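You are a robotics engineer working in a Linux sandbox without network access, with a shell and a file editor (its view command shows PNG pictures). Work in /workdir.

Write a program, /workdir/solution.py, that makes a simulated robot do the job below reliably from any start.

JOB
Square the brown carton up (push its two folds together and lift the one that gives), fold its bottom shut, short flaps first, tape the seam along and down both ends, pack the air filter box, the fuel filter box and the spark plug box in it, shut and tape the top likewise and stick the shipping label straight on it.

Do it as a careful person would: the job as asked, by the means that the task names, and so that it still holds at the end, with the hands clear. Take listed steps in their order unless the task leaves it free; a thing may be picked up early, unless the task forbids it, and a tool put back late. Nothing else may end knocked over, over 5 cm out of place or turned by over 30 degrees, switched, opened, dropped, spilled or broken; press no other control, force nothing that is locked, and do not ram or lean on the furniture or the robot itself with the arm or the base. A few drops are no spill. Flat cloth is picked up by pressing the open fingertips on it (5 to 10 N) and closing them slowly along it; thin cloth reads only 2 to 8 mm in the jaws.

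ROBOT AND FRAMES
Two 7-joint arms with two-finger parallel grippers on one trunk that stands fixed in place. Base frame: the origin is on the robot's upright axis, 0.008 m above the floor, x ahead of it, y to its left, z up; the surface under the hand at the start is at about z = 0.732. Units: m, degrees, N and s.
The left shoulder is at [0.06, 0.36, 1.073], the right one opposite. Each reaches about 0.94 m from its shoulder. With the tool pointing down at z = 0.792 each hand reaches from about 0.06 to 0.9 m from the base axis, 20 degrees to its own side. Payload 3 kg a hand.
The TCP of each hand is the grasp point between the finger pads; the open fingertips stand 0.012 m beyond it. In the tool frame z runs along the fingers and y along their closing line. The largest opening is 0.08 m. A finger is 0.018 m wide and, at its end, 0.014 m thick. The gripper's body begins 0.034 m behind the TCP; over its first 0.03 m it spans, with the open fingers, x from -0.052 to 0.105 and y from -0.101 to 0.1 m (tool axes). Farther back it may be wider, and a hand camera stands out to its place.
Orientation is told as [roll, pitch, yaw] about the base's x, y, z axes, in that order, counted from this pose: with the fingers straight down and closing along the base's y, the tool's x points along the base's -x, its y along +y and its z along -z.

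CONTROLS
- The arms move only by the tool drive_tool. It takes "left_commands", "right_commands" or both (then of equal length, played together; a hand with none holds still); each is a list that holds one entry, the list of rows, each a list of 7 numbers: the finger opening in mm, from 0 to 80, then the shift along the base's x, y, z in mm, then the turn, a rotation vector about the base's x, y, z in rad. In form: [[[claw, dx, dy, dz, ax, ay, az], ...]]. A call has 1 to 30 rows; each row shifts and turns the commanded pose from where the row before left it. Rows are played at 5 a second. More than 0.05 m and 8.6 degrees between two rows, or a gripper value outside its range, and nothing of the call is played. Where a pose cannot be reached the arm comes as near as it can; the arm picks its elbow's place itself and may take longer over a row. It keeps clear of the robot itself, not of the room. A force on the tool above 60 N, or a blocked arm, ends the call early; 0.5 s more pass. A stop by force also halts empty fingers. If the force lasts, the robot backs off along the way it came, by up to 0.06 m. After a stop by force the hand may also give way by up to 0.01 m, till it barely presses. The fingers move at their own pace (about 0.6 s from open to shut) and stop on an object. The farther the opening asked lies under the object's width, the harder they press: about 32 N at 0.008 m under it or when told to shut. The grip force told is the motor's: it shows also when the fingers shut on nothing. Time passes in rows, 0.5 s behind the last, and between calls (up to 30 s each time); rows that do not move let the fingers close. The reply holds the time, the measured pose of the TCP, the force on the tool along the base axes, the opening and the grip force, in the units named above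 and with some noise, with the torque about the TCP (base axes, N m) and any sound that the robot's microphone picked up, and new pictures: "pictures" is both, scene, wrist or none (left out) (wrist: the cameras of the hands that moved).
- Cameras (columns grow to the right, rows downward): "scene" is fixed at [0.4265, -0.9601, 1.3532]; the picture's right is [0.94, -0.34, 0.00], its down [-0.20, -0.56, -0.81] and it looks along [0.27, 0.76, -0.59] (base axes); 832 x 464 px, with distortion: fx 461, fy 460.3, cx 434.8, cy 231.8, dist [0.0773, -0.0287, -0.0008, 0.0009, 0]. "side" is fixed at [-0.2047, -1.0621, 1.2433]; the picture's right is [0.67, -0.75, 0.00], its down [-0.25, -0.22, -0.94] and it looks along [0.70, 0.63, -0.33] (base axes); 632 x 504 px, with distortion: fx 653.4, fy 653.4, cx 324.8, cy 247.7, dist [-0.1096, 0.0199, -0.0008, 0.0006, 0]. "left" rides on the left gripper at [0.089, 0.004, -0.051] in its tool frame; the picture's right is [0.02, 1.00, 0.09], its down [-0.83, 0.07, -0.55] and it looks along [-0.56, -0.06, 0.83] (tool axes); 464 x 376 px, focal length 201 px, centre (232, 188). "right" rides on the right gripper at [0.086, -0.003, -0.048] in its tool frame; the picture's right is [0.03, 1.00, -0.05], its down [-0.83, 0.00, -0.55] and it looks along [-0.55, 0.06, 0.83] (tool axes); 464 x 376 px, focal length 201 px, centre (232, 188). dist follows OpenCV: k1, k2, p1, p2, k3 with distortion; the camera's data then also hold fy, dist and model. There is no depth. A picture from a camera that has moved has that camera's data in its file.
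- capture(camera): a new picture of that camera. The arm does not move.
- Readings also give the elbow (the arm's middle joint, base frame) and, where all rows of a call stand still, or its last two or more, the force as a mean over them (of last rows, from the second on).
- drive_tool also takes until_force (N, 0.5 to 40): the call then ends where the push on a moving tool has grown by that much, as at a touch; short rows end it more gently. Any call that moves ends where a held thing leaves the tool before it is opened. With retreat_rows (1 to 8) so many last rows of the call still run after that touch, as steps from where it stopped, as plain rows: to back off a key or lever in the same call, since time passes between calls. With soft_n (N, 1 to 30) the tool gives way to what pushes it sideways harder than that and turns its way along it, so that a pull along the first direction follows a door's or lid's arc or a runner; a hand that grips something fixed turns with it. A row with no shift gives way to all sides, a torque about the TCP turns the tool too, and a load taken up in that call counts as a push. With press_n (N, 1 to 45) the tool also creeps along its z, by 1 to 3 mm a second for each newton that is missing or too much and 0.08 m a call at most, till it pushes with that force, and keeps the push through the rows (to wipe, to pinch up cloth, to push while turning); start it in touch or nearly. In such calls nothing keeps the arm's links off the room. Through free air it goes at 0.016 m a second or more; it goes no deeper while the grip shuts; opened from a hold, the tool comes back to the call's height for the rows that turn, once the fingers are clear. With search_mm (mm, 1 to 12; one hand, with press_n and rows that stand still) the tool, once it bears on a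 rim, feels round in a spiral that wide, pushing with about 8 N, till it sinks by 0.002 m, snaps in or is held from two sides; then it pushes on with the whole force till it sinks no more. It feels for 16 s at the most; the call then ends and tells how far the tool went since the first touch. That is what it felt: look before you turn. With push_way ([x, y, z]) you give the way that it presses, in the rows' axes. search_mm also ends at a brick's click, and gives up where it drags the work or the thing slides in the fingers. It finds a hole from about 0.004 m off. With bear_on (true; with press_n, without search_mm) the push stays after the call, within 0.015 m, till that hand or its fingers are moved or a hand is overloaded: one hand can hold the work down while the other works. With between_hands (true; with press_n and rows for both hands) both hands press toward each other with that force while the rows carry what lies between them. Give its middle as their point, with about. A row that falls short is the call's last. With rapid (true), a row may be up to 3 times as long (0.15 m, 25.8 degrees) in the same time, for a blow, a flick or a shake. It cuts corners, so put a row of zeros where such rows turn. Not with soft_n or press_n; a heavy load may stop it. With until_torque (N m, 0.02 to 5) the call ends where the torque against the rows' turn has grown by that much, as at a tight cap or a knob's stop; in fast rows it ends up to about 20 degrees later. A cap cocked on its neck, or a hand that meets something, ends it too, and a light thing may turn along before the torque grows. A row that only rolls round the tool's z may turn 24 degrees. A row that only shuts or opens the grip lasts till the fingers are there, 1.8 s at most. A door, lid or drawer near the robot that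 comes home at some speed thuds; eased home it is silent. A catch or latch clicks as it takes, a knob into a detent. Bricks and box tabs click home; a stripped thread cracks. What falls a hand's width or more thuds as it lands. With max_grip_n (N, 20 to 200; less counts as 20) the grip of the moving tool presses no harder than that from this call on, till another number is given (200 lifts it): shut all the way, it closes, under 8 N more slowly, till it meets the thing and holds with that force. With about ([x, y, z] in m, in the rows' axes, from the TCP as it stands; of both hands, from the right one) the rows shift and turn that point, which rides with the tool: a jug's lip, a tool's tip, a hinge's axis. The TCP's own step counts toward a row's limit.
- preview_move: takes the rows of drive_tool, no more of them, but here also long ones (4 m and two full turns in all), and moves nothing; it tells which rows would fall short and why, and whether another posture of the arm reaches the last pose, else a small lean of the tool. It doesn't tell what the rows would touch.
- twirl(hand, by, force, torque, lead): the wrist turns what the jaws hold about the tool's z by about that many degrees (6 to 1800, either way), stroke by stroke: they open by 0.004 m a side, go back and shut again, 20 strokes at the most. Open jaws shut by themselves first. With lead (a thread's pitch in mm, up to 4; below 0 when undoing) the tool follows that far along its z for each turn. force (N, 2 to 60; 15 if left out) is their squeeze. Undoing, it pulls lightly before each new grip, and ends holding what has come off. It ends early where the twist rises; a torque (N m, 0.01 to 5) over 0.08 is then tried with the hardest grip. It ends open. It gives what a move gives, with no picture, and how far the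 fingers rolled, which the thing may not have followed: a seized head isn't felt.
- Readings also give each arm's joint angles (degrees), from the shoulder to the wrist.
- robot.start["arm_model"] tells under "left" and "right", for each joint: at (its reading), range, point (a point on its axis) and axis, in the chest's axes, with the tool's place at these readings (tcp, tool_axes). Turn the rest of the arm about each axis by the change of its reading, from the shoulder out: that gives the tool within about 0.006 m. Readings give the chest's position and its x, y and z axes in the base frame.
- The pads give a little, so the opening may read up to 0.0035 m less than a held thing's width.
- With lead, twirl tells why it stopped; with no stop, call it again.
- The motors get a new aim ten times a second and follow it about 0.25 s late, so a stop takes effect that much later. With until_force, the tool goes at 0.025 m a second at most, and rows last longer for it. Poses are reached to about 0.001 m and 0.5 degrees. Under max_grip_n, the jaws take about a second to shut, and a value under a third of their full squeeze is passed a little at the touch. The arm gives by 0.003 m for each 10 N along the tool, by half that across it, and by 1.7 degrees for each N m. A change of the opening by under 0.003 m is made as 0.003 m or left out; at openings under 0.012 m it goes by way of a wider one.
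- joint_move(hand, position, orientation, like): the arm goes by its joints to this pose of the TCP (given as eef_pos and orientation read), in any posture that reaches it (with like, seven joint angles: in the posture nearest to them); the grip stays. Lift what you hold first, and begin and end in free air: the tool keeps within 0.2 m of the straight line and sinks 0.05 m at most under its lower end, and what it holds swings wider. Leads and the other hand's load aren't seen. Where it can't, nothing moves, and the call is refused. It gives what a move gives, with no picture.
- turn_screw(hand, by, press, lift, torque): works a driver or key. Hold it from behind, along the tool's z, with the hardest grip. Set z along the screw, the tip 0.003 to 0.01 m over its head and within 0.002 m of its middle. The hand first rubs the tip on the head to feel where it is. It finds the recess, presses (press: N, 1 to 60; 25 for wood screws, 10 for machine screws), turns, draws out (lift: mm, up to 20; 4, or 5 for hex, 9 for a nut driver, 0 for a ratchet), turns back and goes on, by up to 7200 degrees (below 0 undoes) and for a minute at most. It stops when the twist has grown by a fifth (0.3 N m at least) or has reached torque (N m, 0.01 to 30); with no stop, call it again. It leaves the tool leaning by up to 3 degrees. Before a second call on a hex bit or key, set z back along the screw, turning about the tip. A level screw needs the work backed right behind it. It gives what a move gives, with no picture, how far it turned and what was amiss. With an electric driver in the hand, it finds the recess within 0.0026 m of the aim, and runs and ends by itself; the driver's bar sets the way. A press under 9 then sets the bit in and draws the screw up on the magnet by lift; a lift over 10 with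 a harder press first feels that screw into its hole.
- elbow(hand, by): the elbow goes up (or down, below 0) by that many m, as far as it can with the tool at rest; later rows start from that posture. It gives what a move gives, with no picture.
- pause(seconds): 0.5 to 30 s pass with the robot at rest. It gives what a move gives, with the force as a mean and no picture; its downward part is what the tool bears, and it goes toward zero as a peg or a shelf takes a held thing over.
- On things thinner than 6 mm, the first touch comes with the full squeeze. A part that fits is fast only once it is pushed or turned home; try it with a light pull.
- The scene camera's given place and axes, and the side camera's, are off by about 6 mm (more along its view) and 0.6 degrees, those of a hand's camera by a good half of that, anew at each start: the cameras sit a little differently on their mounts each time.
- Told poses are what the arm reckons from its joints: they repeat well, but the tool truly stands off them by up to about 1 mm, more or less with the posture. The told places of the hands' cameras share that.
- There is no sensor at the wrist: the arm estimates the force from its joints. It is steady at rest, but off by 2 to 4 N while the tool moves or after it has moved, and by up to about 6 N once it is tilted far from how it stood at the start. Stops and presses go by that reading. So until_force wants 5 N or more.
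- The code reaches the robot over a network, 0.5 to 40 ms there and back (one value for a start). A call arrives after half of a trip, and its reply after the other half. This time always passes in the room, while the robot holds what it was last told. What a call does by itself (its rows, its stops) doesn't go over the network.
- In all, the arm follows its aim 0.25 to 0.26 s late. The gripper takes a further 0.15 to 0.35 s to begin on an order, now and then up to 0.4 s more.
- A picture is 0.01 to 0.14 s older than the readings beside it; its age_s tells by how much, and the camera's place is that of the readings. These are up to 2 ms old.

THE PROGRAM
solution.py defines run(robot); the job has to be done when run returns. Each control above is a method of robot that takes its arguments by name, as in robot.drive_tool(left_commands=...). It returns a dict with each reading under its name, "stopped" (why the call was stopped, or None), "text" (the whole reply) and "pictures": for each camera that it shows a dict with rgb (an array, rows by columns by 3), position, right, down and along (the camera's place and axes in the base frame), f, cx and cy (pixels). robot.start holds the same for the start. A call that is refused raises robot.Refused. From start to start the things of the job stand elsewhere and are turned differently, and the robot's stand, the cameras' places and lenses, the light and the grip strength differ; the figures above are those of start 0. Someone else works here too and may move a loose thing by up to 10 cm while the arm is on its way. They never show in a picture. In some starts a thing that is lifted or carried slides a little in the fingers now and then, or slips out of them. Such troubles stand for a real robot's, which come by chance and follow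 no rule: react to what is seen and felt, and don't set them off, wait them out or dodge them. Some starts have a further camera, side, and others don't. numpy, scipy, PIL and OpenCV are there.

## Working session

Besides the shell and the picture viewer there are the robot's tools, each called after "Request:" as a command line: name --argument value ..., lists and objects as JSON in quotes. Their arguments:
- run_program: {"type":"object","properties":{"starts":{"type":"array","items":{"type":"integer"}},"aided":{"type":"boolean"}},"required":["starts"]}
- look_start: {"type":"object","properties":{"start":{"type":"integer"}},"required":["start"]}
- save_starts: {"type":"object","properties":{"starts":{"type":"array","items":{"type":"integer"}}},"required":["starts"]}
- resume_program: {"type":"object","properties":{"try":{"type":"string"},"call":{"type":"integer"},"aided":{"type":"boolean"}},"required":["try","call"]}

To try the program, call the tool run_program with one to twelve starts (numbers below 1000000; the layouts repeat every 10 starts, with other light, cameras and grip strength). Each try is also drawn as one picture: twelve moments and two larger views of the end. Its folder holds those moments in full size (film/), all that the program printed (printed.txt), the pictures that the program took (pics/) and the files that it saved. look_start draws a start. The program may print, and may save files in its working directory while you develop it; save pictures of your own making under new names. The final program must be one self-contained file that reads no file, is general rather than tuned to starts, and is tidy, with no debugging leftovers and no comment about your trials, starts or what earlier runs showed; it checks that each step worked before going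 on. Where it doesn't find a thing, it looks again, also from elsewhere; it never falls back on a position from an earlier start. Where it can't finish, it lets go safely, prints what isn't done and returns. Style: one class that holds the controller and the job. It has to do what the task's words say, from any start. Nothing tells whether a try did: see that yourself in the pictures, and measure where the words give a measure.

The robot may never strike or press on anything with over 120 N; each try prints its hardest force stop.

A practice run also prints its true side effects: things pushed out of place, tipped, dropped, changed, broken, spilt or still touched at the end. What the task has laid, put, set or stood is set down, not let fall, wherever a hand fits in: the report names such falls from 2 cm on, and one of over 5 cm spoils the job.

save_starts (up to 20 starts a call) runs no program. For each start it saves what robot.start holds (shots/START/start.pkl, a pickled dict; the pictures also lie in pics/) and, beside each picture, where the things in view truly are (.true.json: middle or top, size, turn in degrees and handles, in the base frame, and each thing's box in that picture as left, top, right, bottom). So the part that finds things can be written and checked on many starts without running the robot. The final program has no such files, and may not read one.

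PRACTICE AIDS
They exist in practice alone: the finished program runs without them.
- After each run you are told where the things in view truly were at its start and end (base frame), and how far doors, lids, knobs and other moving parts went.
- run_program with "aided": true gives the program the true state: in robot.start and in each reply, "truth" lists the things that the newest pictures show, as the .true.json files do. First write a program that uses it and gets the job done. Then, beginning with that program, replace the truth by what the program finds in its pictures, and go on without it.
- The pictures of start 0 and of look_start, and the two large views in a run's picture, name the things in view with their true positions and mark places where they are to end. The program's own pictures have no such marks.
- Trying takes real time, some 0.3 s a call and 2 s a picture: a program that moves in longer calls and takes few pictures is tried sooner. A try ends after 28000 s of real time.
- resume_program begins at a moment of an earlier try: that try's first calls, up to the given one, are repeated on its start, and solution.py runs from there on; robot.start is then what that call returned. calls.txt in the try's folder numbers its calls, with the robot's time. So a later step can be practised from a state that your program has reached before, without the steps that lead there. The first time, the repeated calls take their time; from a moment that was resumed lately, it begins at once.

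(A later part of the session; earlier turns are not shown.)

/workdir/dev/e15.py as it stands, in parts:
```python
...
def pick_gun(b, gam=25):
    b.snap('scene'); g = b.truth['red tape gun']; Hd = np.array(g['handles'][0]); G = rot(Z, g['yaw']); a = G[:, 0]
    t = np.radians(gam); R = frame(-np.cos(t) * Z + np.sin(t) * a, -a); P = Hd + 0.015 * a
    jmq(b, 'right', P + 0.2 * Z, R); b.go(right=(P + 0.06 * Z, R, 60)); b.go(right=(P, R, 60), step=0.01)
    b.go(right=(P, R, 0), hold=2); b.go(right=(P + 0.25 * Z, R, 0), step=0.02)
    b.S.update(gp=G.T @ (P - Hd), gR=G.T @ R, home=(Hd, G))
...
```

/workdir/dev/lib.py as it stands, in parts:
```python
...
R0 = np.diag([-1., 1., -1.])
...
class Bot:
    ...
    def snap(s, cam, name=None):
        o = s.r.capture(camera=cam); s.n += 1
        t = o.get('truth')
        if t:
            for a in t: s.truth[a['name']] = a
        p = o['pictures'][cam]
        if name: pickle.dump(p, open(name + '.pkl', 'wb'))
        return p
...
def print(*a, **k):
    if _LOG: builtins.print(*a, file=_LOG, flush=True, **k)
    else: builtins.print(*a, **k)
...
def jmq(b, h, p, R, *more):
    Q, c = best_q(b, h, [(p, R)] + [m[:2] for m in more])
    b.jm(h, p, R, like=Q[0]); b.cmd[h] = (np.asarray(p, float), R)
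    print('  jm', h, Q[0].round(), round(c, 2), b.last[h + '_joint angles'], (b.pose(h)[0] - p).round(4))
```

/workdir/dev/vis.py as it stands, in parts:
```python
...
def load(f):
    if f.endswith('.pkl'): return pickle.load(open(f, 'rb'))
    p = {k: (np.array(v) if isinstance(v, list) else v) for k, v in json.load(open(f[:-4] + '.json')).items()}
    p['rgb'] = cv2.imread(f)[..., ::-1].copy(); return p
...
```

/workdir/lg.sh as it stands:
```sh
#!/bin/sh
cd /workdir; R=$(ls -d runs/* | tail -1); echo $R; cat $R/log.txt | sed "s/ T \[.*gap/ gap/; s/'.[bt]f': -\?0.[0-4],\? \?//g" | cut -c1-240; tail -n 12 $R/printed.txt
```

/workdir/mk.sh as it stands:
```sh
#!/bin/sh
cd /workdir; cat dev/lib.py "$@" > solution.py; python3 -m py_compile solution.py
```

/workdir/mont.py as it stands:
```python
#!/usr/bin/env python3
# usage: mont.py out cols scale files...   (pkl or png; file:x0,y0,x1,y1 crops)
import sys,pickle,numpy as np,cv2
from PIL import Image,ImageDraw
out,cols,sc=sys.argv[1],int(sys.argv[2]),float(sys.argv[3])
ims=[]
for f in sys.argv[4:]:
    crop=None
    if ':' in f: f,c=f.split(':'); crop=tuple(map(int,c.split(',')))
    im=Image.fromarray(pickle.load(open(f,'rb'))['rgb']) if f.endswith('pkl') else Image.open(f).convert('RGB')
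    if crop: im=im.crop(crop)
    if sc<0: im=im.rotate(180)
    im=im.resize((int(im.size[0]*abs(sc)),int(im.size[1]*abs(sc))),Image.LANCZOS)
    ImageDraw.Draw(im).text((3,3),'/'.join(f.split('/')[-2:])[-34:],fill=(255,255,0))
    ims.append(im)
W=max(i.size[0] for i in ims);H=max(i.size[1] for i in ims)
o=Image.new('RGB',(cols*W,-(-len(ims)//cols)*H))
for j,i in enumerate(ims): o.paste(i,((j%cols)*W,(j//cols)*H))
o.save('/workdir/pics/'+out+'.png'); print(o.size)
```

View /workdir/pics/m.png

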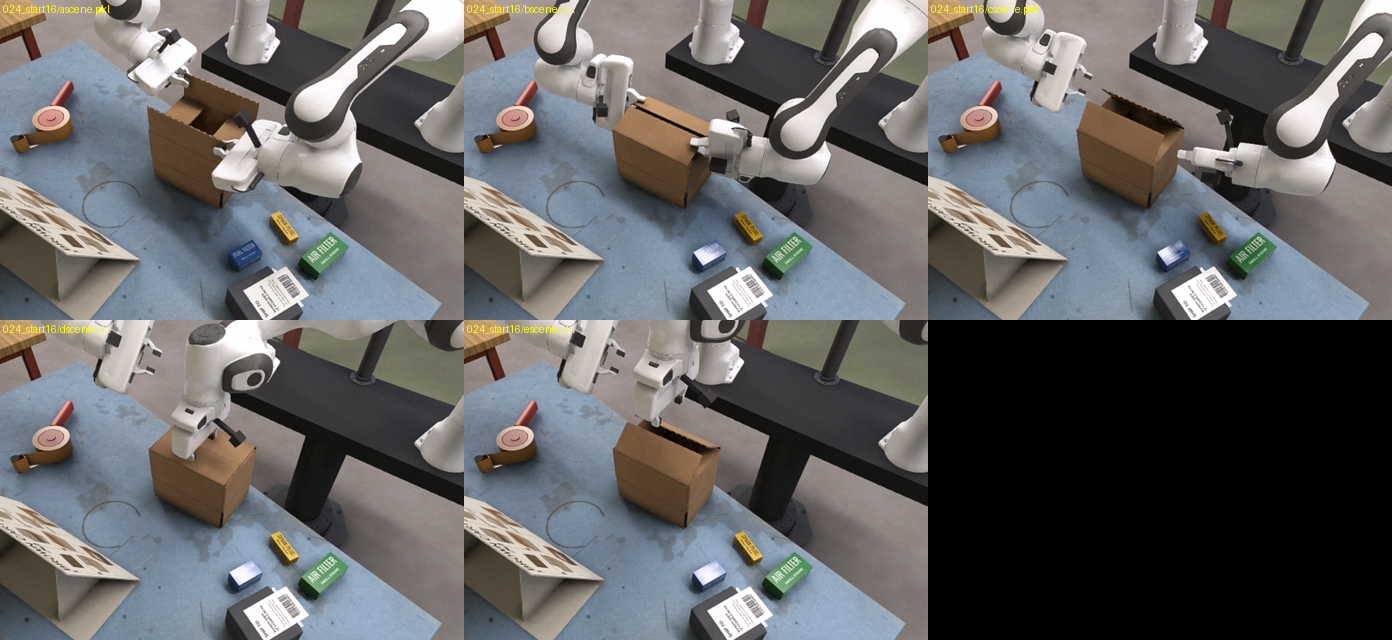

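```bash
cd /workdir && python3 - <<'EOF'
import json
for i in range(10):
    t=json.load(open(f'runs/003_start{i}/truth.json'))
    if isinstance(t,list): t={a['name']:a for a in t}
    print(i,t.get('red tape gun'))
s=open('dev/e15.py').read()
s=s.replace("b.snap('scene'); g = b.truth['red tape gun'];","jmq(b, 'right', np.array([0.62, -0.62, 1.1]), R0); b.snap('right'); g = b.truth['red tape gun']; print(g);")
open('dev/e15.py','w').write(s)
EOF
./mk.sh dev/e15.py
```

```text
0 {'name': 'red tape gun', 'centre': [0.743, -0.833, 0.761], 'size': [0.307, 0.125, 0.058], 'yaw': 58.0, 'tilt': 0, 'foot_top_z': [0.732, 0.79], 'handles': [[0.708, -0.922, 0.761]]}
1 {'name': 'red tape gun', 'centre': [0.675, -0.723, 0.773], 'size': [0.307, 0.125, 0.058], 'yaw': 14.0, 'tilt': 0, 'foot_top_z': [0.744, 0.802], 'handles': [[0.588, -0.763, 0.773]]}
2 None
3 {'name': 'red tape gun', 'centre': [0.785, -0.507, 0.776], 'size': [0.307, 0.125, 0.058], 'yaw': 9.0, 'tilt': 0, 'foot_top_z': [0.747, 0.805], 'handles': [[0.696, -0.538, 0.776]]}
4 {'name': 'red tape gun', 'centre': [0.821, -0.548, 0.774], 'size': [0.307, 0.125, 0.058], 'yaw': -14.0, 'tilt': 0, 'foot_top_z': [0.745, 0.803], 'handles': [[0.727, -0.542, 0.774]]}
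5 None
6 {'name': 'red tape gun', 'centre': [0.748, -0.623, 0.775], 'size': [0.307, 0.125, 0.058], 'yaw': 24.0, 'tilt': 0, 'foot_top_z': [0.746, 0.804], 'handles': [[0.669, -0.677, 0.775]]}
7 None
8 {'name': 'red tape gun', 'centre': [0.668, -0.672, 0.772], 'size': [0.307, 0.125, 0.058], 'yaw': 47.0, 'tilt': 0, 'foot_top_z': [0.743, 0.801], 'handles': [[0.616, -0.752, 0.772]]}
9 {'name': 'red tape gun', 'centre': [0.786, -0.463, 0.767], 'size': [0.307, 0.125, 0.058], 'yaw': 22.0, 'tilt': 0, 'foot_top_z': [0.738, 0.796], 'handles': [[0.706, -0.514, 0.767]]}
```

Request:
resume_program --try "024_start16" --call 94 --aided true

```text
start 16: the program crashed; ended at 271 s after 3 calls; force stops 0; side effects: none; picture: runs/026_start16/film.png
truly, at the start (base frame, m): brown carton middle [0.703, -0.138, 0.747], turned -86.0 degrees; air filter box middle [0.68, 0.252, 0.765], turned 167.0 degrees; brown carton inside top [0.658, -0.141, 0.824], turned -86.0 degrees; fuel filter box middle [0.796, 0.106, 0.765], turned 158.0 degrees; spark plug box middle [0.667, 0.14, 0.759], turned 64.0 degrees; shipping label middle [0.857, 0.215, 0.821], turned -112.0 degrees; brown carton back bottom flap middle [0.625, -0.294, 0.756], turned to 0.0 degrees (shut 90.0, open 0.0); brown carton right bottom flap middle [0.632, -0.328, 0.75], turned to -0.0 degrees (shut 90.0, open 0.0); brown carton back wall middle [0.714, -0.287, 0.756], turned to 178.0 degrees (shut 90.0, open 0.0); brown carton right wall middle [0.716, -0.322, 0.75], turned to 2.0 degrees (shut 90.0, open 0.0); brown carton front bottom flap middle [0.614, -0.144, 0.747], turned to 0.0 degrees (shut 90.0, open 0.0); brown carton left bottom flap middle [0.616, -0.109, 0.754], turned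 to 0.0 degrees (shut 90.0, open 0.0); brown carton back top flap middle [0.802, -0.281, 0.756], turned to 0.0 degrees (shut 90.0, open 0.0); brown carton left wall middle [0.7, -0.103, 0.754], turned to 2.0 degrees (shut 90.0, open 0.0); brown carton right top flap middle [0.801, -0.316, 0.75], turned to -0.0 degrees (shut 90.0, open 0.0); label feeder middle [0.881, 0.205, 0.783], turned -112.0 degrees
truly, at the end (base frame, m): brown carton middle [0.562, -0.146, 0.872], turned -86.0 degrees; air filter box middle [0.68, 0.252, 0.765], turned 167.0 degrees; brown carton inside top [0.639, -0.14, 0.917], turned -86.0 degrees; fuel filter box middle [0.796, 0.106, 0.765], turned 158.0 degrees; spark plug box middle [0.667, 0.14, 0.759], turned 64.0 degrees; shipping label middle [0.857, 0.215, 0.821], turned -112.0 degrees; brown carton back bottom flap middle [0.685, -0.138, 0.946], turned to 52.9 degrees (shut 90.0, open 0.0); brown carton front bottom flap middle [0.593, -0.144, 0.946], turned to 53.3 degrees (shut 90.0, open 0.0); brown carton right bottom flap middle [0.644, -0.214, 0.921], turned to 87.3 degrees (shut 90.0, open 0.0); brown carton left bottom flap middle [0.634, -0.067, 0.921], turned to 87.3 degrees (shut 90.0, open 0.0); brown carton back wall middle [0.716, -0.136, 0.872], turned to 90.2 degrees (shut 90.0, open 0.0); brown carton right wall middle [0.647, -0.252, 0.872], turned to 89.8 degrees (shut 90.0, open 0.0); brown carton left wall middle [0.631, -0.029, 0.872], turned to 89.8 degrees (shut 90.0, open 0.0); brown carton back top flap middle [0.715, -0.136, 0.783], turned to 0.1 degrees (shut 90.0, open 0.0); brown carton front top flap middle [0.563, -0.146, 0.783], turned to 1.6 degrees (shut 90.0, open 0.0); brown carton right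 top flap middle [0.647, -0.252, 0.787], turned to 0.0 degrees (shut 90.0, open 0.0)
truly, parts that move: brown carton back bottom flap turns from 90 (shut) to 0 (open) degrees: 0 at the start, 0 to 52.9 on the way, 52.9 at the end; brown carton right bottom flap turns from 90 (shut) to 0 (open) degrees: -0 at the start, -0 to 87.3 on the way, 87.3 at the end; brown carton back wall turns from 90 (shut) to 0 (open) degrees: 178 at the start, 90.2 to 178 on the way, 90.2 at the end; brown carton right wall turns from 90 (shut) to 0 (open) degrees: 2 at the start, 2 to 89.8 on the way, 89.8 at the end; brown carton front bottom flap turns from 90 (shut) to 0 (open) degrees: 0 at the start, 0 to 53.3 on the way, 53.3 at the end; brown carton left bottom flap turns from 90 (shut) to 0 (open) degrees: 0 at the start, 0 to 87.3 on the way, 87.3 at the end; brown carton back top flap turns from 90 (shut) to 0 (open) degrees: 0 at the start, 0 to 0.1 on the way, 0.1 at the end; brown carton left wall turns from 90 (shut) to 0 (open) degrees: 2 at the start, 2 to 89.8 on the way, 89.8 at the end
Traceback (most recent call last):
  File "solution.py", line 212, in run
    pick_gun(b)
    ~~~~~~~~^^^
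  File "solution.py", line 197, in pick_gun
    jmq(b, 'right', np.array([0.62, -0.62, 1.1]), R0); b.snap('right'); g = b.truth['red tape gun']; print(g); Hd = np.array(g['handles'][0]); G = rot(Z, g['yaw']); a = G[:, 0]
                                                                            ~~~~~~~^^^^^^^^^^^^^^^^
KeyError: 'red tape gun'
```

```bash
cd /workdir && ./lg.sh; R=$(ls -d runs/* | tail -1); python3 mont.py m 4 0.85 $R/{a,b,c,d}scene.pkl:200,0,664,376 $R/{a,b,c,d}right.pkl
```

```text
runs/026_start16
   TEXT ['taken']
  CARTON  [ 0.639  -0.1408  0.872 ] u [ 0.07  -0.998  0.   ] top [-0. -0. -1.] th 89.8 {'bb': 52.9, 'fb': 53.3, 'ft': 1.6, 'lb': 87.3, 'rb': 87.3}
  jm right [-34.  11.   9. 100.  -2.  69. -24.] 0.01 [-33.3, 11.1, 9.1, 100.1, -1.9, 69.0, -23.7] [-0.0003  0.0001  0.    ]
Traceback (most recent call last):
  File "solution.py", line 212, in run
    pick_gun(b)
    ~~~~~~~~^^^
  File "solution.py", line 197, in pick_gun
    jmq(b, 'right', np.array([0.62, -0.62, 1.1]), R0); b.snap('right'); g = b.truth['red tape gun']; print(g); Hd = np.array(g['handles'][0]); G = rot(Z, g['yaw']); a = G[:, 0]
                                                                            ~~~~~~~^^^^^^^^^^^^^^^^
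KeyError: 'red tape gun'Traceback (most recent call last):
  File "/workdir/mont.py", line 10, in <module>
    im=Image.fromarray(pickle.load(open(f,'rb'))['rgb']) if f.endswith('pkl') else Image.open(f).convert('RGB')
                                   ~~~~^^^^^^^^
FileNotFoundError: [Errno 2] No such file or directory: 'runs/026_start16/ascene.pkl'
```

```bash
cd /workdir && python3 - <<'EOF'
s=open('dev/e15.py').read()
s=s.replace("jmq(b, 'right', np.array([0.62, -0.62, 1.1]), R0); b.snap('right'); g = b.truth['red tape gun']; print(g);","g = dict(handles=[[0.669, -0.677, 0.775]], yaw=24);")
open('dev/e15.py','w').write(s)
EOF
./mk.sh dev/e15.py
```

```text
(no output)
```

Request:
resume_program --try "024_start16" --call 94 --aided true

```text
start 16: the program ran to its end; ended at 301 s after 25 calls; force stops 0; side effects: spares carton back bottom is still touched; spares carton front bottom is still touched; tape gun is still touched; picture: runs/027_start16/film.png
truly, at the start (base frame, m): brown carton middle [0.703, -0.138, 0.747], turned -86.0 degrees; air filter box middle [0.68, 0.252, 0.765], turned 167.0 degrees; brown carton inside top [0.658, -0.141, 0.824], turned -86.0 degrees; fuel filter box middle [0.796, 0.106, 0.765], turned 158.0 degrees; spark plug box middle [0.667, 0.14, 0.759], turned 64.0 degrees; shipping label middle [0.857, 0.215, 0.821], turned -112.0 degrees; brown carton back bottom flap middle [0.625, -0.294, 0.756], turned to 0.0 degrees (shut 90.0, open 0.0); brown carton right bottom flap middle [0.632, -0.328, 0.75], turned to -0.0 degrees (shut 90.0, open 0.0); brown carton back wall middle [0.714, -0.287, 0.756], turned to 178.0 degrees (shut 90.0, open 0.0); brown carton right wall middle [0.716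, -0.322, 0.75], turned to 2.0 degrees (shut 90.0, open 0.0); brown carton front bottom flap middle [0.614, -0.144, 0.747], turned to 0.0 degrees (shut 90.0, open 0.0); brown carton left bottom flap middle [0.616, -0.109, 0.754], turned to 0.0 degrees (shut 90.0, open 0.0); brown carton back top flap middle [0.802, -0.281, 0.756], turned to 0.0 degrees (shut 90.0, open 0.0); brown carton left wall middle [0.7, -0.103, 0.754], turned to 2.0 degrees (shut 90.0, open 0.0); brown carton right top flap middle [0.801, -0.316, 0.75], turned to -0.0 degrees (shut 90.0, open 0.0); label feeder middle [0.881, 0.205, 0.783], turned -112.0 degrees
truly, at the end (base frame, m): brown carton middle [0.564, -0.143, 0.872], turned -86.0 degrees; air filter box middle [0.68, 0.252, 0.765], turned 167.0 degrees; brown carton inside top [0.641, -0.138, 0.917], turned -86.0 degrees; fuel filter box middle [0.796, 0.106, 0.765], turned 158.0 degrees; spark plug box middle [0.667, 0.14, 0.759], turned 64.0 degrees; shipping label middle [0.857, 0.215, 0.821], turned -112.0 degrees; brown carton left bottom flap middle [0.636, -0.064, 0.919], turned to 89.3 degrees (shut 90.0, open 0.0); brown carton left wall middle [0.633, -0.026, 0.872], turned to 90.0 degrees (shut 90.0, open 0.0); brown carton back bottom flap middle [0.68, -0.135, 0.928], turned to 81.7 degrees (shut 90.0, open 0.0); brown carton front bottom flap middle [0.602, -0.14, 0.927], turned to 83.3 degrees (shut 90.0, open 0.0); red tape gun middle [0.651, -0.303, 1.072], turned -75.0 degrees; brown carton back wall middle [0.717, -0.132, 0.872], turned to 90.0 degrees (shut 90.0, open 0.0); brown carton right bottom flap middle [0.646, -0.211, 0.919], turned to 89.3 degrees (shut 90.0, open 0.0); brown carton left top flap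 middle [0.633, -0.026, 0.787], turned to -0.0 degrees (shut 90.0, open 0.0); brown carton back top flap middle [0.716, -0.132, 0.783], turned to 1.9 degrees (shut 90.0, open 0.0); brown carton front top flap middle [0.564, -0.143, 0.783], turned to 0.3 degrees (shut 90.0, open 0.0)
truly, parts that move: brown carton back bottom flap turns from 90 (shut) to 0 (open) degrees: 0 at the start, 0 to 90.1 on the way, 81.7 at the end; brown carton right bottom flap turns from 90 (shut) to 0 (open) degrees: -0 at the start, -0 to 90.1 on the way, 89.3 at the end; brown carton back wall turns from 90 (shut) to 0 (open) degrees: 178 at the start, 90 to 178 on the way, 90 at the end; brown carton right wall turns from 90 (shut) to 0 (open) degrees: 2 at the start, 2 to 89.8 on the way, 89.8 at the end; brown carton front bottom flap turns from 90 (shut) to 0 (open) degrees: 0 at the start, 0 to 90.3 on the way, 83.3 at the end; brown carton left bottom flap turns from 90 (shut) to 0 (open) degrees: 0 at the start, 0 to 90.1 on the way, 89.3 at the end; brown carton back top flap turns from 90 (shut) to 0 (open) degrees: 0 at the start, 0 to 2 on the way, 1.9 at the end; brown carton left wall turns from 90 (shut) to 0 (open) degrees: 2 at the start, 2 to 90 on the way, 90 at the end
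```

```bash
cd /workdir && ./lg.sh; R=$(ls -d runs/* | tail -1); python3 mont.py m 4 0.85 $R/{a,b,c,d}scene.pkl:200,0,664,376 $R/{a,b,c,d}right.pkl
```

```text
runs/027_start16
   TEXT ['taken']
  CARTON  [ 0.639  -0.1408  0.872 ] u [ 0.07  -0.998  0.   ] top [-0. -0. -1.] th 89.8 {'bb': 52.9, 'fb': 53.3, 'ft': 1.6, 'lb': 87.3, 'rb': 87.3}
  jm right [-31.  25.   1. 103.  30.  41. -75.] 0.01 [-31.2, 25.1, 1.9, 102.9, 30.1, 40.8, -74.8] [-0.0006 -0.     -0.0003]
  jm right [-103.   52.   98.  127. -110.   15. -109.] 0.91 [-102.7, 50.3, 97.4, 126.7, -111.2, 13.4, -106.6] [ 0.0002 -0.0002 -0.0002]
[104]  t=290.6 stop=None
     left [0.6352, -0.0613, 0.9368] [0.2, -0.3, -86.1] F [0.8, 3.2, 19.7] gap 0.079 0.1 q [35.6, 36.7, 0.8, 85.4, -0.4, 57.6, -49.7]
     right [0.6541, -0.358, 1.091] [-22.5, 63.2, 163.8] F [0.7, 0.5, -3.9] gap 0.022 58.6 q [-93.8, 58.3, 94.3, 132.1, -132.9, 25.6, -89.4]
[104] a L [0.6352, -0.0613, 0.9368] F[0.8, 3.2, 19.7] R [0.6541, -0.358, 1.091] F[0.7, 0.5, -3.9]
  CARTON a [ 0.6393 -0.1404  0.872 ] u [ 0.069 -0.998  0.   ] top [-0. -0. -1.] th 89.8 {'bb': 90.1, 'bt': 0.9, 'fb': 90.3, 'ft': 1.5, 'lb': 90.1, 'rb': 90.1}
    {}
MARK ready 107
   TEXT ['heard: rip']
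   STOP stopped in row 10 (right hand): the force on the tool changed by as much as was asked; the
touch -0.1231246984425788
[108] b L [0.6366, -0.0613, 0.9417] F[-0.1, 2.0, 6.2] R [0.6533, -0.3311, 1.0912] F[1.5, -1.0, -4.3]
  CARTON b [ 0.6405 -0.1405  0.872 ] u [ 0.07  -0.998  0.   ] top [ 0.001 -0.    -1.   ] th 89.8 {'bb': 81.5, 'bt': 1.7, 'fb': 82.9, 'ft': 0.7, 'lb': 89.2, 'rb': 89.2}
    {}
   TEXT ['heard: rip, rip']
[112] c L [0.6369, -0.06, 0.9418] F[-1.1, 6.4, 7.8] R [0.6518, -0.3291, 1.1312] F[2.0, -5.6, -6.8]
  CARTON c [ 0.6406 -0.1394  0.8727] u [ 0.069 -0.998  0.006] top [ 0.001 -0.006 -1.   ] th 89.8 {'bb': 81.5, 'bt': 2.0, 'fb': 83.0, 'lb': 89.3, 'rb': 89.2}
    {}
[116] d L [0.6371, -0.0587, 0.9416] F[0.0, 9.0, 8.3] R [0.6484, -0.2842, 1.1498] F[3.2, -14.6, 16.1]
  CARTON d [ 0.6406 -0.1375  0.872 ] u [ 0.069 -0.998  0.   ] top [ 0. -0. -1.] th 90.0 {'bb': 81.7, 'bt': 1.9, 'fb': 83.3, 'lb': 89.3, 'rb': 89.3}
    {}
MARK ontop 119
(1576, 638)
```

```bash
cd /workdir && ls dev runs | head -80 && cat dev/lib.py
```

```text
dev:
e1.py
e10.py
e11.py
e12.py
e13.py
e14.py
e15.py
e2.py
e3.py
e4.py
e5.py
e6.py
e7.py
e8.py
e9.py
lib.py
map.py
t1.py
vis.py

runs:
002_start4
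003_start0
003_start1
003_start2
003_start3
003_start4
003_start5
003_start6
003_start7
003_start8
003_start9
004_start1
005_start1
006_start4
007_start16
008_start16
009_start16
010_start7
011_start16
012_start16
013_start16
014_start16
015_start16
016_start16
017_start16
018_start16
019_start16
020_start16
021_start16
022_start16
023_start16
024_start16
025_start16
026_start16
027_start16
import numpy as np, cv2, pickle, time, os, json
from scipy.spatial.transform import Rotation as Rot
np.set_printoptions(precision=4, suppress=True, linewidth=160)
R0 = np.diag([-1., 1., -1.])
X, Y, Z = np.eye(3)
def unit(v):
    v = np.asarray(v, float); return v / np.linalg.norm(v)
def rot(axis, deg):
    return Rot.from_rotvec(unit(axis) * np.radians(deg)).as_matrix()
def rpy2R(o):
    return Rot.from_euler('xyz', o, degrees=True).as_matrix() @ R0
def R2rpy(R):
    return Rot.from_matrix(R @ R0.T).as_euler('xyz', degrees=True)
def frame(z, x):
    z = unit(z); x = np.asarray(x, float); x = unit(x - z * (x @ z))
    return np.column_stack([x, np.cross(z, x), z])
def rv(R):
    return Rot.from_matrix(R).as_rotvec()
HANDS = ('left', 'right')
class Bot:
    def __init__(s, robot):
        s.r = robot; s.last = robot.start; s.n = 0
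        s.cmd = {h: s.pose(h) for h in HANDS}
        s.grip = {h: (s.last[h + '_finger_gap'] * 1000 if s.last[h + '_grasp_force'] < 5 else 0) for h in HANDS}
        s.grip = {h: float(np.clip(g, 0, 80)) for h, g in s.grip.items()}
        s.S = {}; s.truth = {}; s.take(s.last)
    def take(s, o):
        s.last = o
        ex = [l for l in o['text'].split('\n') if not l.startswith(('t:', 'left_', 'right_', 'chest', 'stops so far', 'stopped in', 'right joints allow', 'left joints allow'))]
        if ex: print('   TEXT', ex)
        t = o.get('truth')
        if t:
            if isinstance(t, dict): t = t.get('things', t)
            for a in t: s.truth[a['name']] = a
        return o
    def pose(s, h):
        return np.array(s.last[h + '_eef_pos']), rpy2R(s.last[h + '_orientation'])
    def F(s, h): return np.array(s.last[h + '_ft_force'])
    def show(s, tag=''):
        o = s.last
        print(f"[{s.n}] {tag} t={o['t']} stop={o['stopped']}")
        for h in HANDS:
            print('    ', h, o[h + '_eef_pos'], o[h + '_orientation'], 'F', o[h + '_ft_force'], 'T', o[h + '_ft_torque'], 'gap', o[h + '_finger_gap'], o[h + '_grasp_force'], 'q', o[h + '_joint angles'])
    def go(s, left=None, right=None, step=0.04, ang=8.0, hold=0, **kw):
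        """left/right: list of (p, R, grip) waypoints (None keeps)"""
        W = {}
        for h, w in (('left', left), ('right', right)):
            if w is None: continue
            if isinstance(w, tuple): w = [w]
            W[h] = list(w)
        n = max(len(w) for w in W.values())
        rows = {h: [] for h in W}
        cur = {h: (s.cmd[h][0], s.cmd[h][1], s.grip[h]) for h in W}
        for i in range(n):
            seg = {}; k = 1
            for h in W:
                w = W[h][min(i, len(W[h]) - 1)]
                w = tuple(w) + (None,) * (3 - len(w))
                p = cur[h][0] if w[0] is None else np.asarray(w[0], float)
                R = cur[h][1] if w[1] is None else w[1]
                g = cur[h][2] if w[2] is None else w[2]
                d = p - cur[h][0]; a = rv(R @ cur[h][1].T)
                k = max(k, int(np.ceil(np.linalg.norm(d) / step - 1e-6)), int(np.ceil(np.degrees(np.linalg.norm(a)) / ang - 1e-6)))
                seg[h] = (d, a, g); cur[h] = (p, R, g)
            for h in W:
                d, a, g = seg[h]
                rows[h] += [[float(g)] + list(map(float, d * 1000 / k)) + list(map(float, a / k))] * k
        for h in W: rows[h] += [[float(cur[h][2])] + [0.] * 6] * hold
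        N = len(next(iter(rows.values())))
        pics = kw.pop('pictures', None)
        for i in range(0, N, 30):
            args = {h + '_commands': [rows[h][i:i + 30]] for h in W}
            if pics and i + 30 >= N: args['pictures'] = pics
            o = s.take(s.r.drive_tool(**args, **kw)); s.n += 1
            if o['stopped']:
                print('   STOP', o['stopped'][:90])
                for h in W: s.cmd[h] = s.pose(h); s.grip[h] = cur[h][2]
                return o
        for h in W:
            s.cmd[h] = cur[h][:2]; s.grip[h] = cur[h][2]
            p, R = s.pose(h); e = np.linalg.norm(p - cur[h][0]); ea = np.degrees(np.linalg.norm(rv(R @ cur[h][1].T)))
            if h + ' hand out of reach' in o['text'] or e > 0.003 + 0.0009 * np.linalg.norm(s.F(h)) or ea > 1.5 + 0.08*np.linalg.norm(s.F(h)) + 2.5 * np.linalg.norm(o[h + '_ft_torque']):
                print('   OFF', h, round(e, 4), round(ea, 1), o[h + '_joint angles']); s.cmd[h] = (p, R)
                if e > 0.02 or ea > 8: raise RuntimeError('out of reach')
        return o
    def jm(s, h, p, R, like=None):
        kw = {} if like is None else {'like': list(map(float, like))}
        o = s.take(s.r.joint_move(hand=h, position=list(map(float, p)), orientation=list(map(float, R2rpy(R))), **kw)); s.n += 1
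        s.cmd[h] = s.pose(h)
        return o
    def wait(s, t):
        s.take(s.r.pause(seconds=t)); s.n += 1
    def snap(s, cam, name=None):
        o = s.r.capture(camera=cam); s.n += 1
        t = o.get('truth')
        if t:
            for a in t: s.truth[a['name']] = a
        p = o['pictures'][cam]
        if name: pickle.dump(p, open(name + '.pkl', 'wb'))
        return p
_LOG = open('log.txt', 'w') if os.path.exists('.link') else None
import builtins
def print(*a, **k):
    if _LOG: builtins.print(*a, file=_LOG, flush=True, **k)
    else: builtins.print(*a, **k)
def look_pose(b, h, eye, target, up):
    p0 = b.r.start['pictures'][h]
    P, R = np.array(b.r.start[h + '_eef_pos']), rpy2R(b.r.start[h + '_orientation'])
    Rc = R.T @ np.column_stack([p0['right'], p0['down'], p0['along']]); pc = R.T @ (p0['position'] - P)
    al = unit(np.array(target) - eye); dn = unit(np.array(up) - al * (al @ np.array(up)))
    C = np.column_stack([np.cross(dn, al), dn, al])
    Rt = C @ Rc.T
    u, _, vt = np.linalg.svd(Rt); Rt = u @ vt
    return np.array(eye) - Rt @ pc, Rt
def carton_state(b, tag='', cam='scene', name=None):
    for k in [k for k in b.truth if k.startswith('brown')]: b.truth['old ' + k] = b.truth.pop(k)
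    for c in cam.split(','): b.snap(c, name and name + c)
    t = b.truth; c = t.get('brown carton')
    print('  CARTON', tag, c and (c['centre'], c['yaw'], c['tilt']), {''.join(w[0] for w in k.split()[2:]): v['now'] for k, v in sorted(t.items()) if k.startswith('brown') and 'now' in v})
    for k in [k for k in b.truth if k.startswith('old ')]: b.truth.setdefault(k[4:], b.truth.pop(k))
def brief(b, tag=''):
    o = b.last
    print(f"[{b.n}] {tag}", *[f"{h[0].upper()} {o[h + '_eef_pos']} F{o[h + '_ft_force']}" for h in HANDS])

def mark(b, name, **kw):
    b.S.update(kw)
    pickle.dump(dict(cmd=b.cmd, grip=b.grip, truth=b.truth, n=b.n, S=b.S), open(f'state_{b.n}.pkl', 'wb'))
    print('MARK', name, b.n)
def restore(b, run, n):
    b.__dict__.update(pickle.load(open(f'/workdir/runs/{run}/state_{n}.pkl', 'rb')))
def rodr(a, t):
    K = np.array([[0, -a[2], a[1]], [a[2], 0, -a[0]], [-a[1], a[0], 0]])
    return np.eye(3) + np.sin(t) * K + (1 - np.cos(t)) * K @ K
class Arm:
    def __init__(s, start, h):
        m = start['arm_model'][h]; c = np.array(start['chest position'])
        s.at = np.radians(m['at']); s.lo, s.hi = np.radians(m['range']).T
        s.pt = np.array(m['point']) + c; s.ax = np.array([unit(a) for a in m['axis']])
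        s.tcp = np.array(m['tcp']) + c; s.Rt = np.array(m['tool_axes']).T
    def fk(s, q):
        R = np.eye(3); t = np.zeros(3); P = []; A = []
        for i in range(7):
            P.append(R @ s.pt[i] + t); A.append(R @ s.ax[i])
            Ri = rodr(s.ax[i], q[i] - s.at[i]); t = t + R @ (s.pt[i] - Ri @ s.pt[i]); R = R @ Ri
        return R @ s.tcp + t, R @ s.Rt, np.array(P), np.array(A)
    def ik(s, p, R, q, n=60, pull=0.3):
        q = np.array(q, float); mid = (s.lo + s.hi) / 2; half = (s.hi - s.lo) / 2
        for i in range(n):
            pp, RR, P, A = s.fk(q)
            e = np.r_[p - pp, 0.25 * rv(R @ RR.T)]
            J = np.vstack([np.cross(A, pp - P).T, 0.25 * A.T])
            Ji = J.T @ np.linalg.inv(J @ J.T + 1e-4 * np.eye(6))
            g = -((q - mid) / half) ** 5 * (pull if i < n - 8 else 0)
            d = Ji @ e + g - Ji @ (J @ g)
            q = np.clip(q + d * min(1, 0.3 / (np.abs(d).max() + 1e-9)), s.lo, s.hi)
        pp, RR, P, A = s.fk(q)
        return q, np.linalg.norm(np.r_[p - pp, 0.25 * rv(R @ RR.T)]), np.degrees(np.minimum(q - s.lo, s.hi - q).min())
def carton_frame(b, tag='', cam='scene', name=None):
    """truth fit: centre, axes (to right wall, to top, to back wall), shear"""
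    for k in [k for k in b.truth if k.startswith('brown')]: b.truth.pop(k)
    for c in cam.split(','): b.snap(c, name and name + c)
    t = {k[13:]: v for k, v in b.truth.items() if k.startswith('brown')}
    th = [t[k]['now'] if k != 'back wall' else 180 - t[k]['now'] for k in ('left wall', 'right wall', 'back wall') if k in t]
    th = th[0] if th else 90.
    s, h = 0.075 * np.cos(np.radians(th)), 0.075 * np.sin(np.radians(th)); e = 0.0017
    mid = dict(front=np.array([-s, 0, -h - e]), back=np.array([s, 0, h + e]), right=np.array([0.11 + e, 0, 0]), left=np.array([-0.11 - e, 0, 0]))
    A, B = [], []
    for k, v in t.items():
        w = k.split()
        if k == '': A.append(mid['front']); B.append(v['centre'])
        elif w[-1] == 'wall':
            A += [mid[w[0]], mid[w[0]] - 0.05 * Y]; B += [v['centre'], np.array(v['centre']) + 0.05 * np.array(v['axis'])]
        elif w[-1] == 'flap':
            A.append(mid[w[0]] + Y * (1 if w[1] == 'top' else -1) * (0.0505 if w[0] in ('front', 'back') else 0.047)); B.append(v['pivot'])
    A, B = np.array(A), np.array(B)
    R = Rot.align_vectors(B - B.mean(0), A - A.mean(0))[0].as_matrix(); C = B.mean(0) - R @ A.mean(0)
    print('  CARTON', tag, C.round(4), 'u', R[:, 0].round(3), 'top', R[:, 1].round(3), 'th', round(th, 1), {''.join(w[0] for w in k.split()[:2]): v['now'] for k, v in sorted(t.items()) if 'flap' in k and abs(v['now']) > 0.4})
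    return C, R, th

def best_q(b, h, poses, seeds=12):
    A = Arm(b.r.start, h) if 'arm_model' in b.r.start else b.S['arm'][h]
    rng = np.random.default_rng(0); best = None
    for k in range(seeds):
        q = np.radians([0, 30, 0, 100, 0, 50, -45]) + (k > 0) * rng.normal(size=7) * [0.5, 0.3, 0.6, 0.3, 1.2, 0.5, 1.5]
        q = np.clip(q, A.lo, A.hi); cost = 0; Q = []
        for p, R in poses:
            q, e, m = A.ik(np.asarray(p, float), R, q, 50 if not Q else 25); Q.append(q)
            cost += 100 * e + max(0, 25 - m) / 25 + 0.3 * q[2] ** 2 + 0.05 * q[4] ** 2
        if best is None or cost < best[0]: best = (cost, Q)
    return [np.degrees(q) for q in best[1]], best[0] / len(poses)
def jmq(b, h, p, R, *more):
    Q, c = best_q(b, h, [(p, R)] + [m[:2] for m in more])
    b.jm(h, p, R, like=Q[0]); b.cmd[h] = (np.asarray(p, float), R)
    print('  jm', h, Q[0].round(), round(c, 2), b.last[h + '_joint angles'], (b.pose(h)[0] - p).round(4))
```

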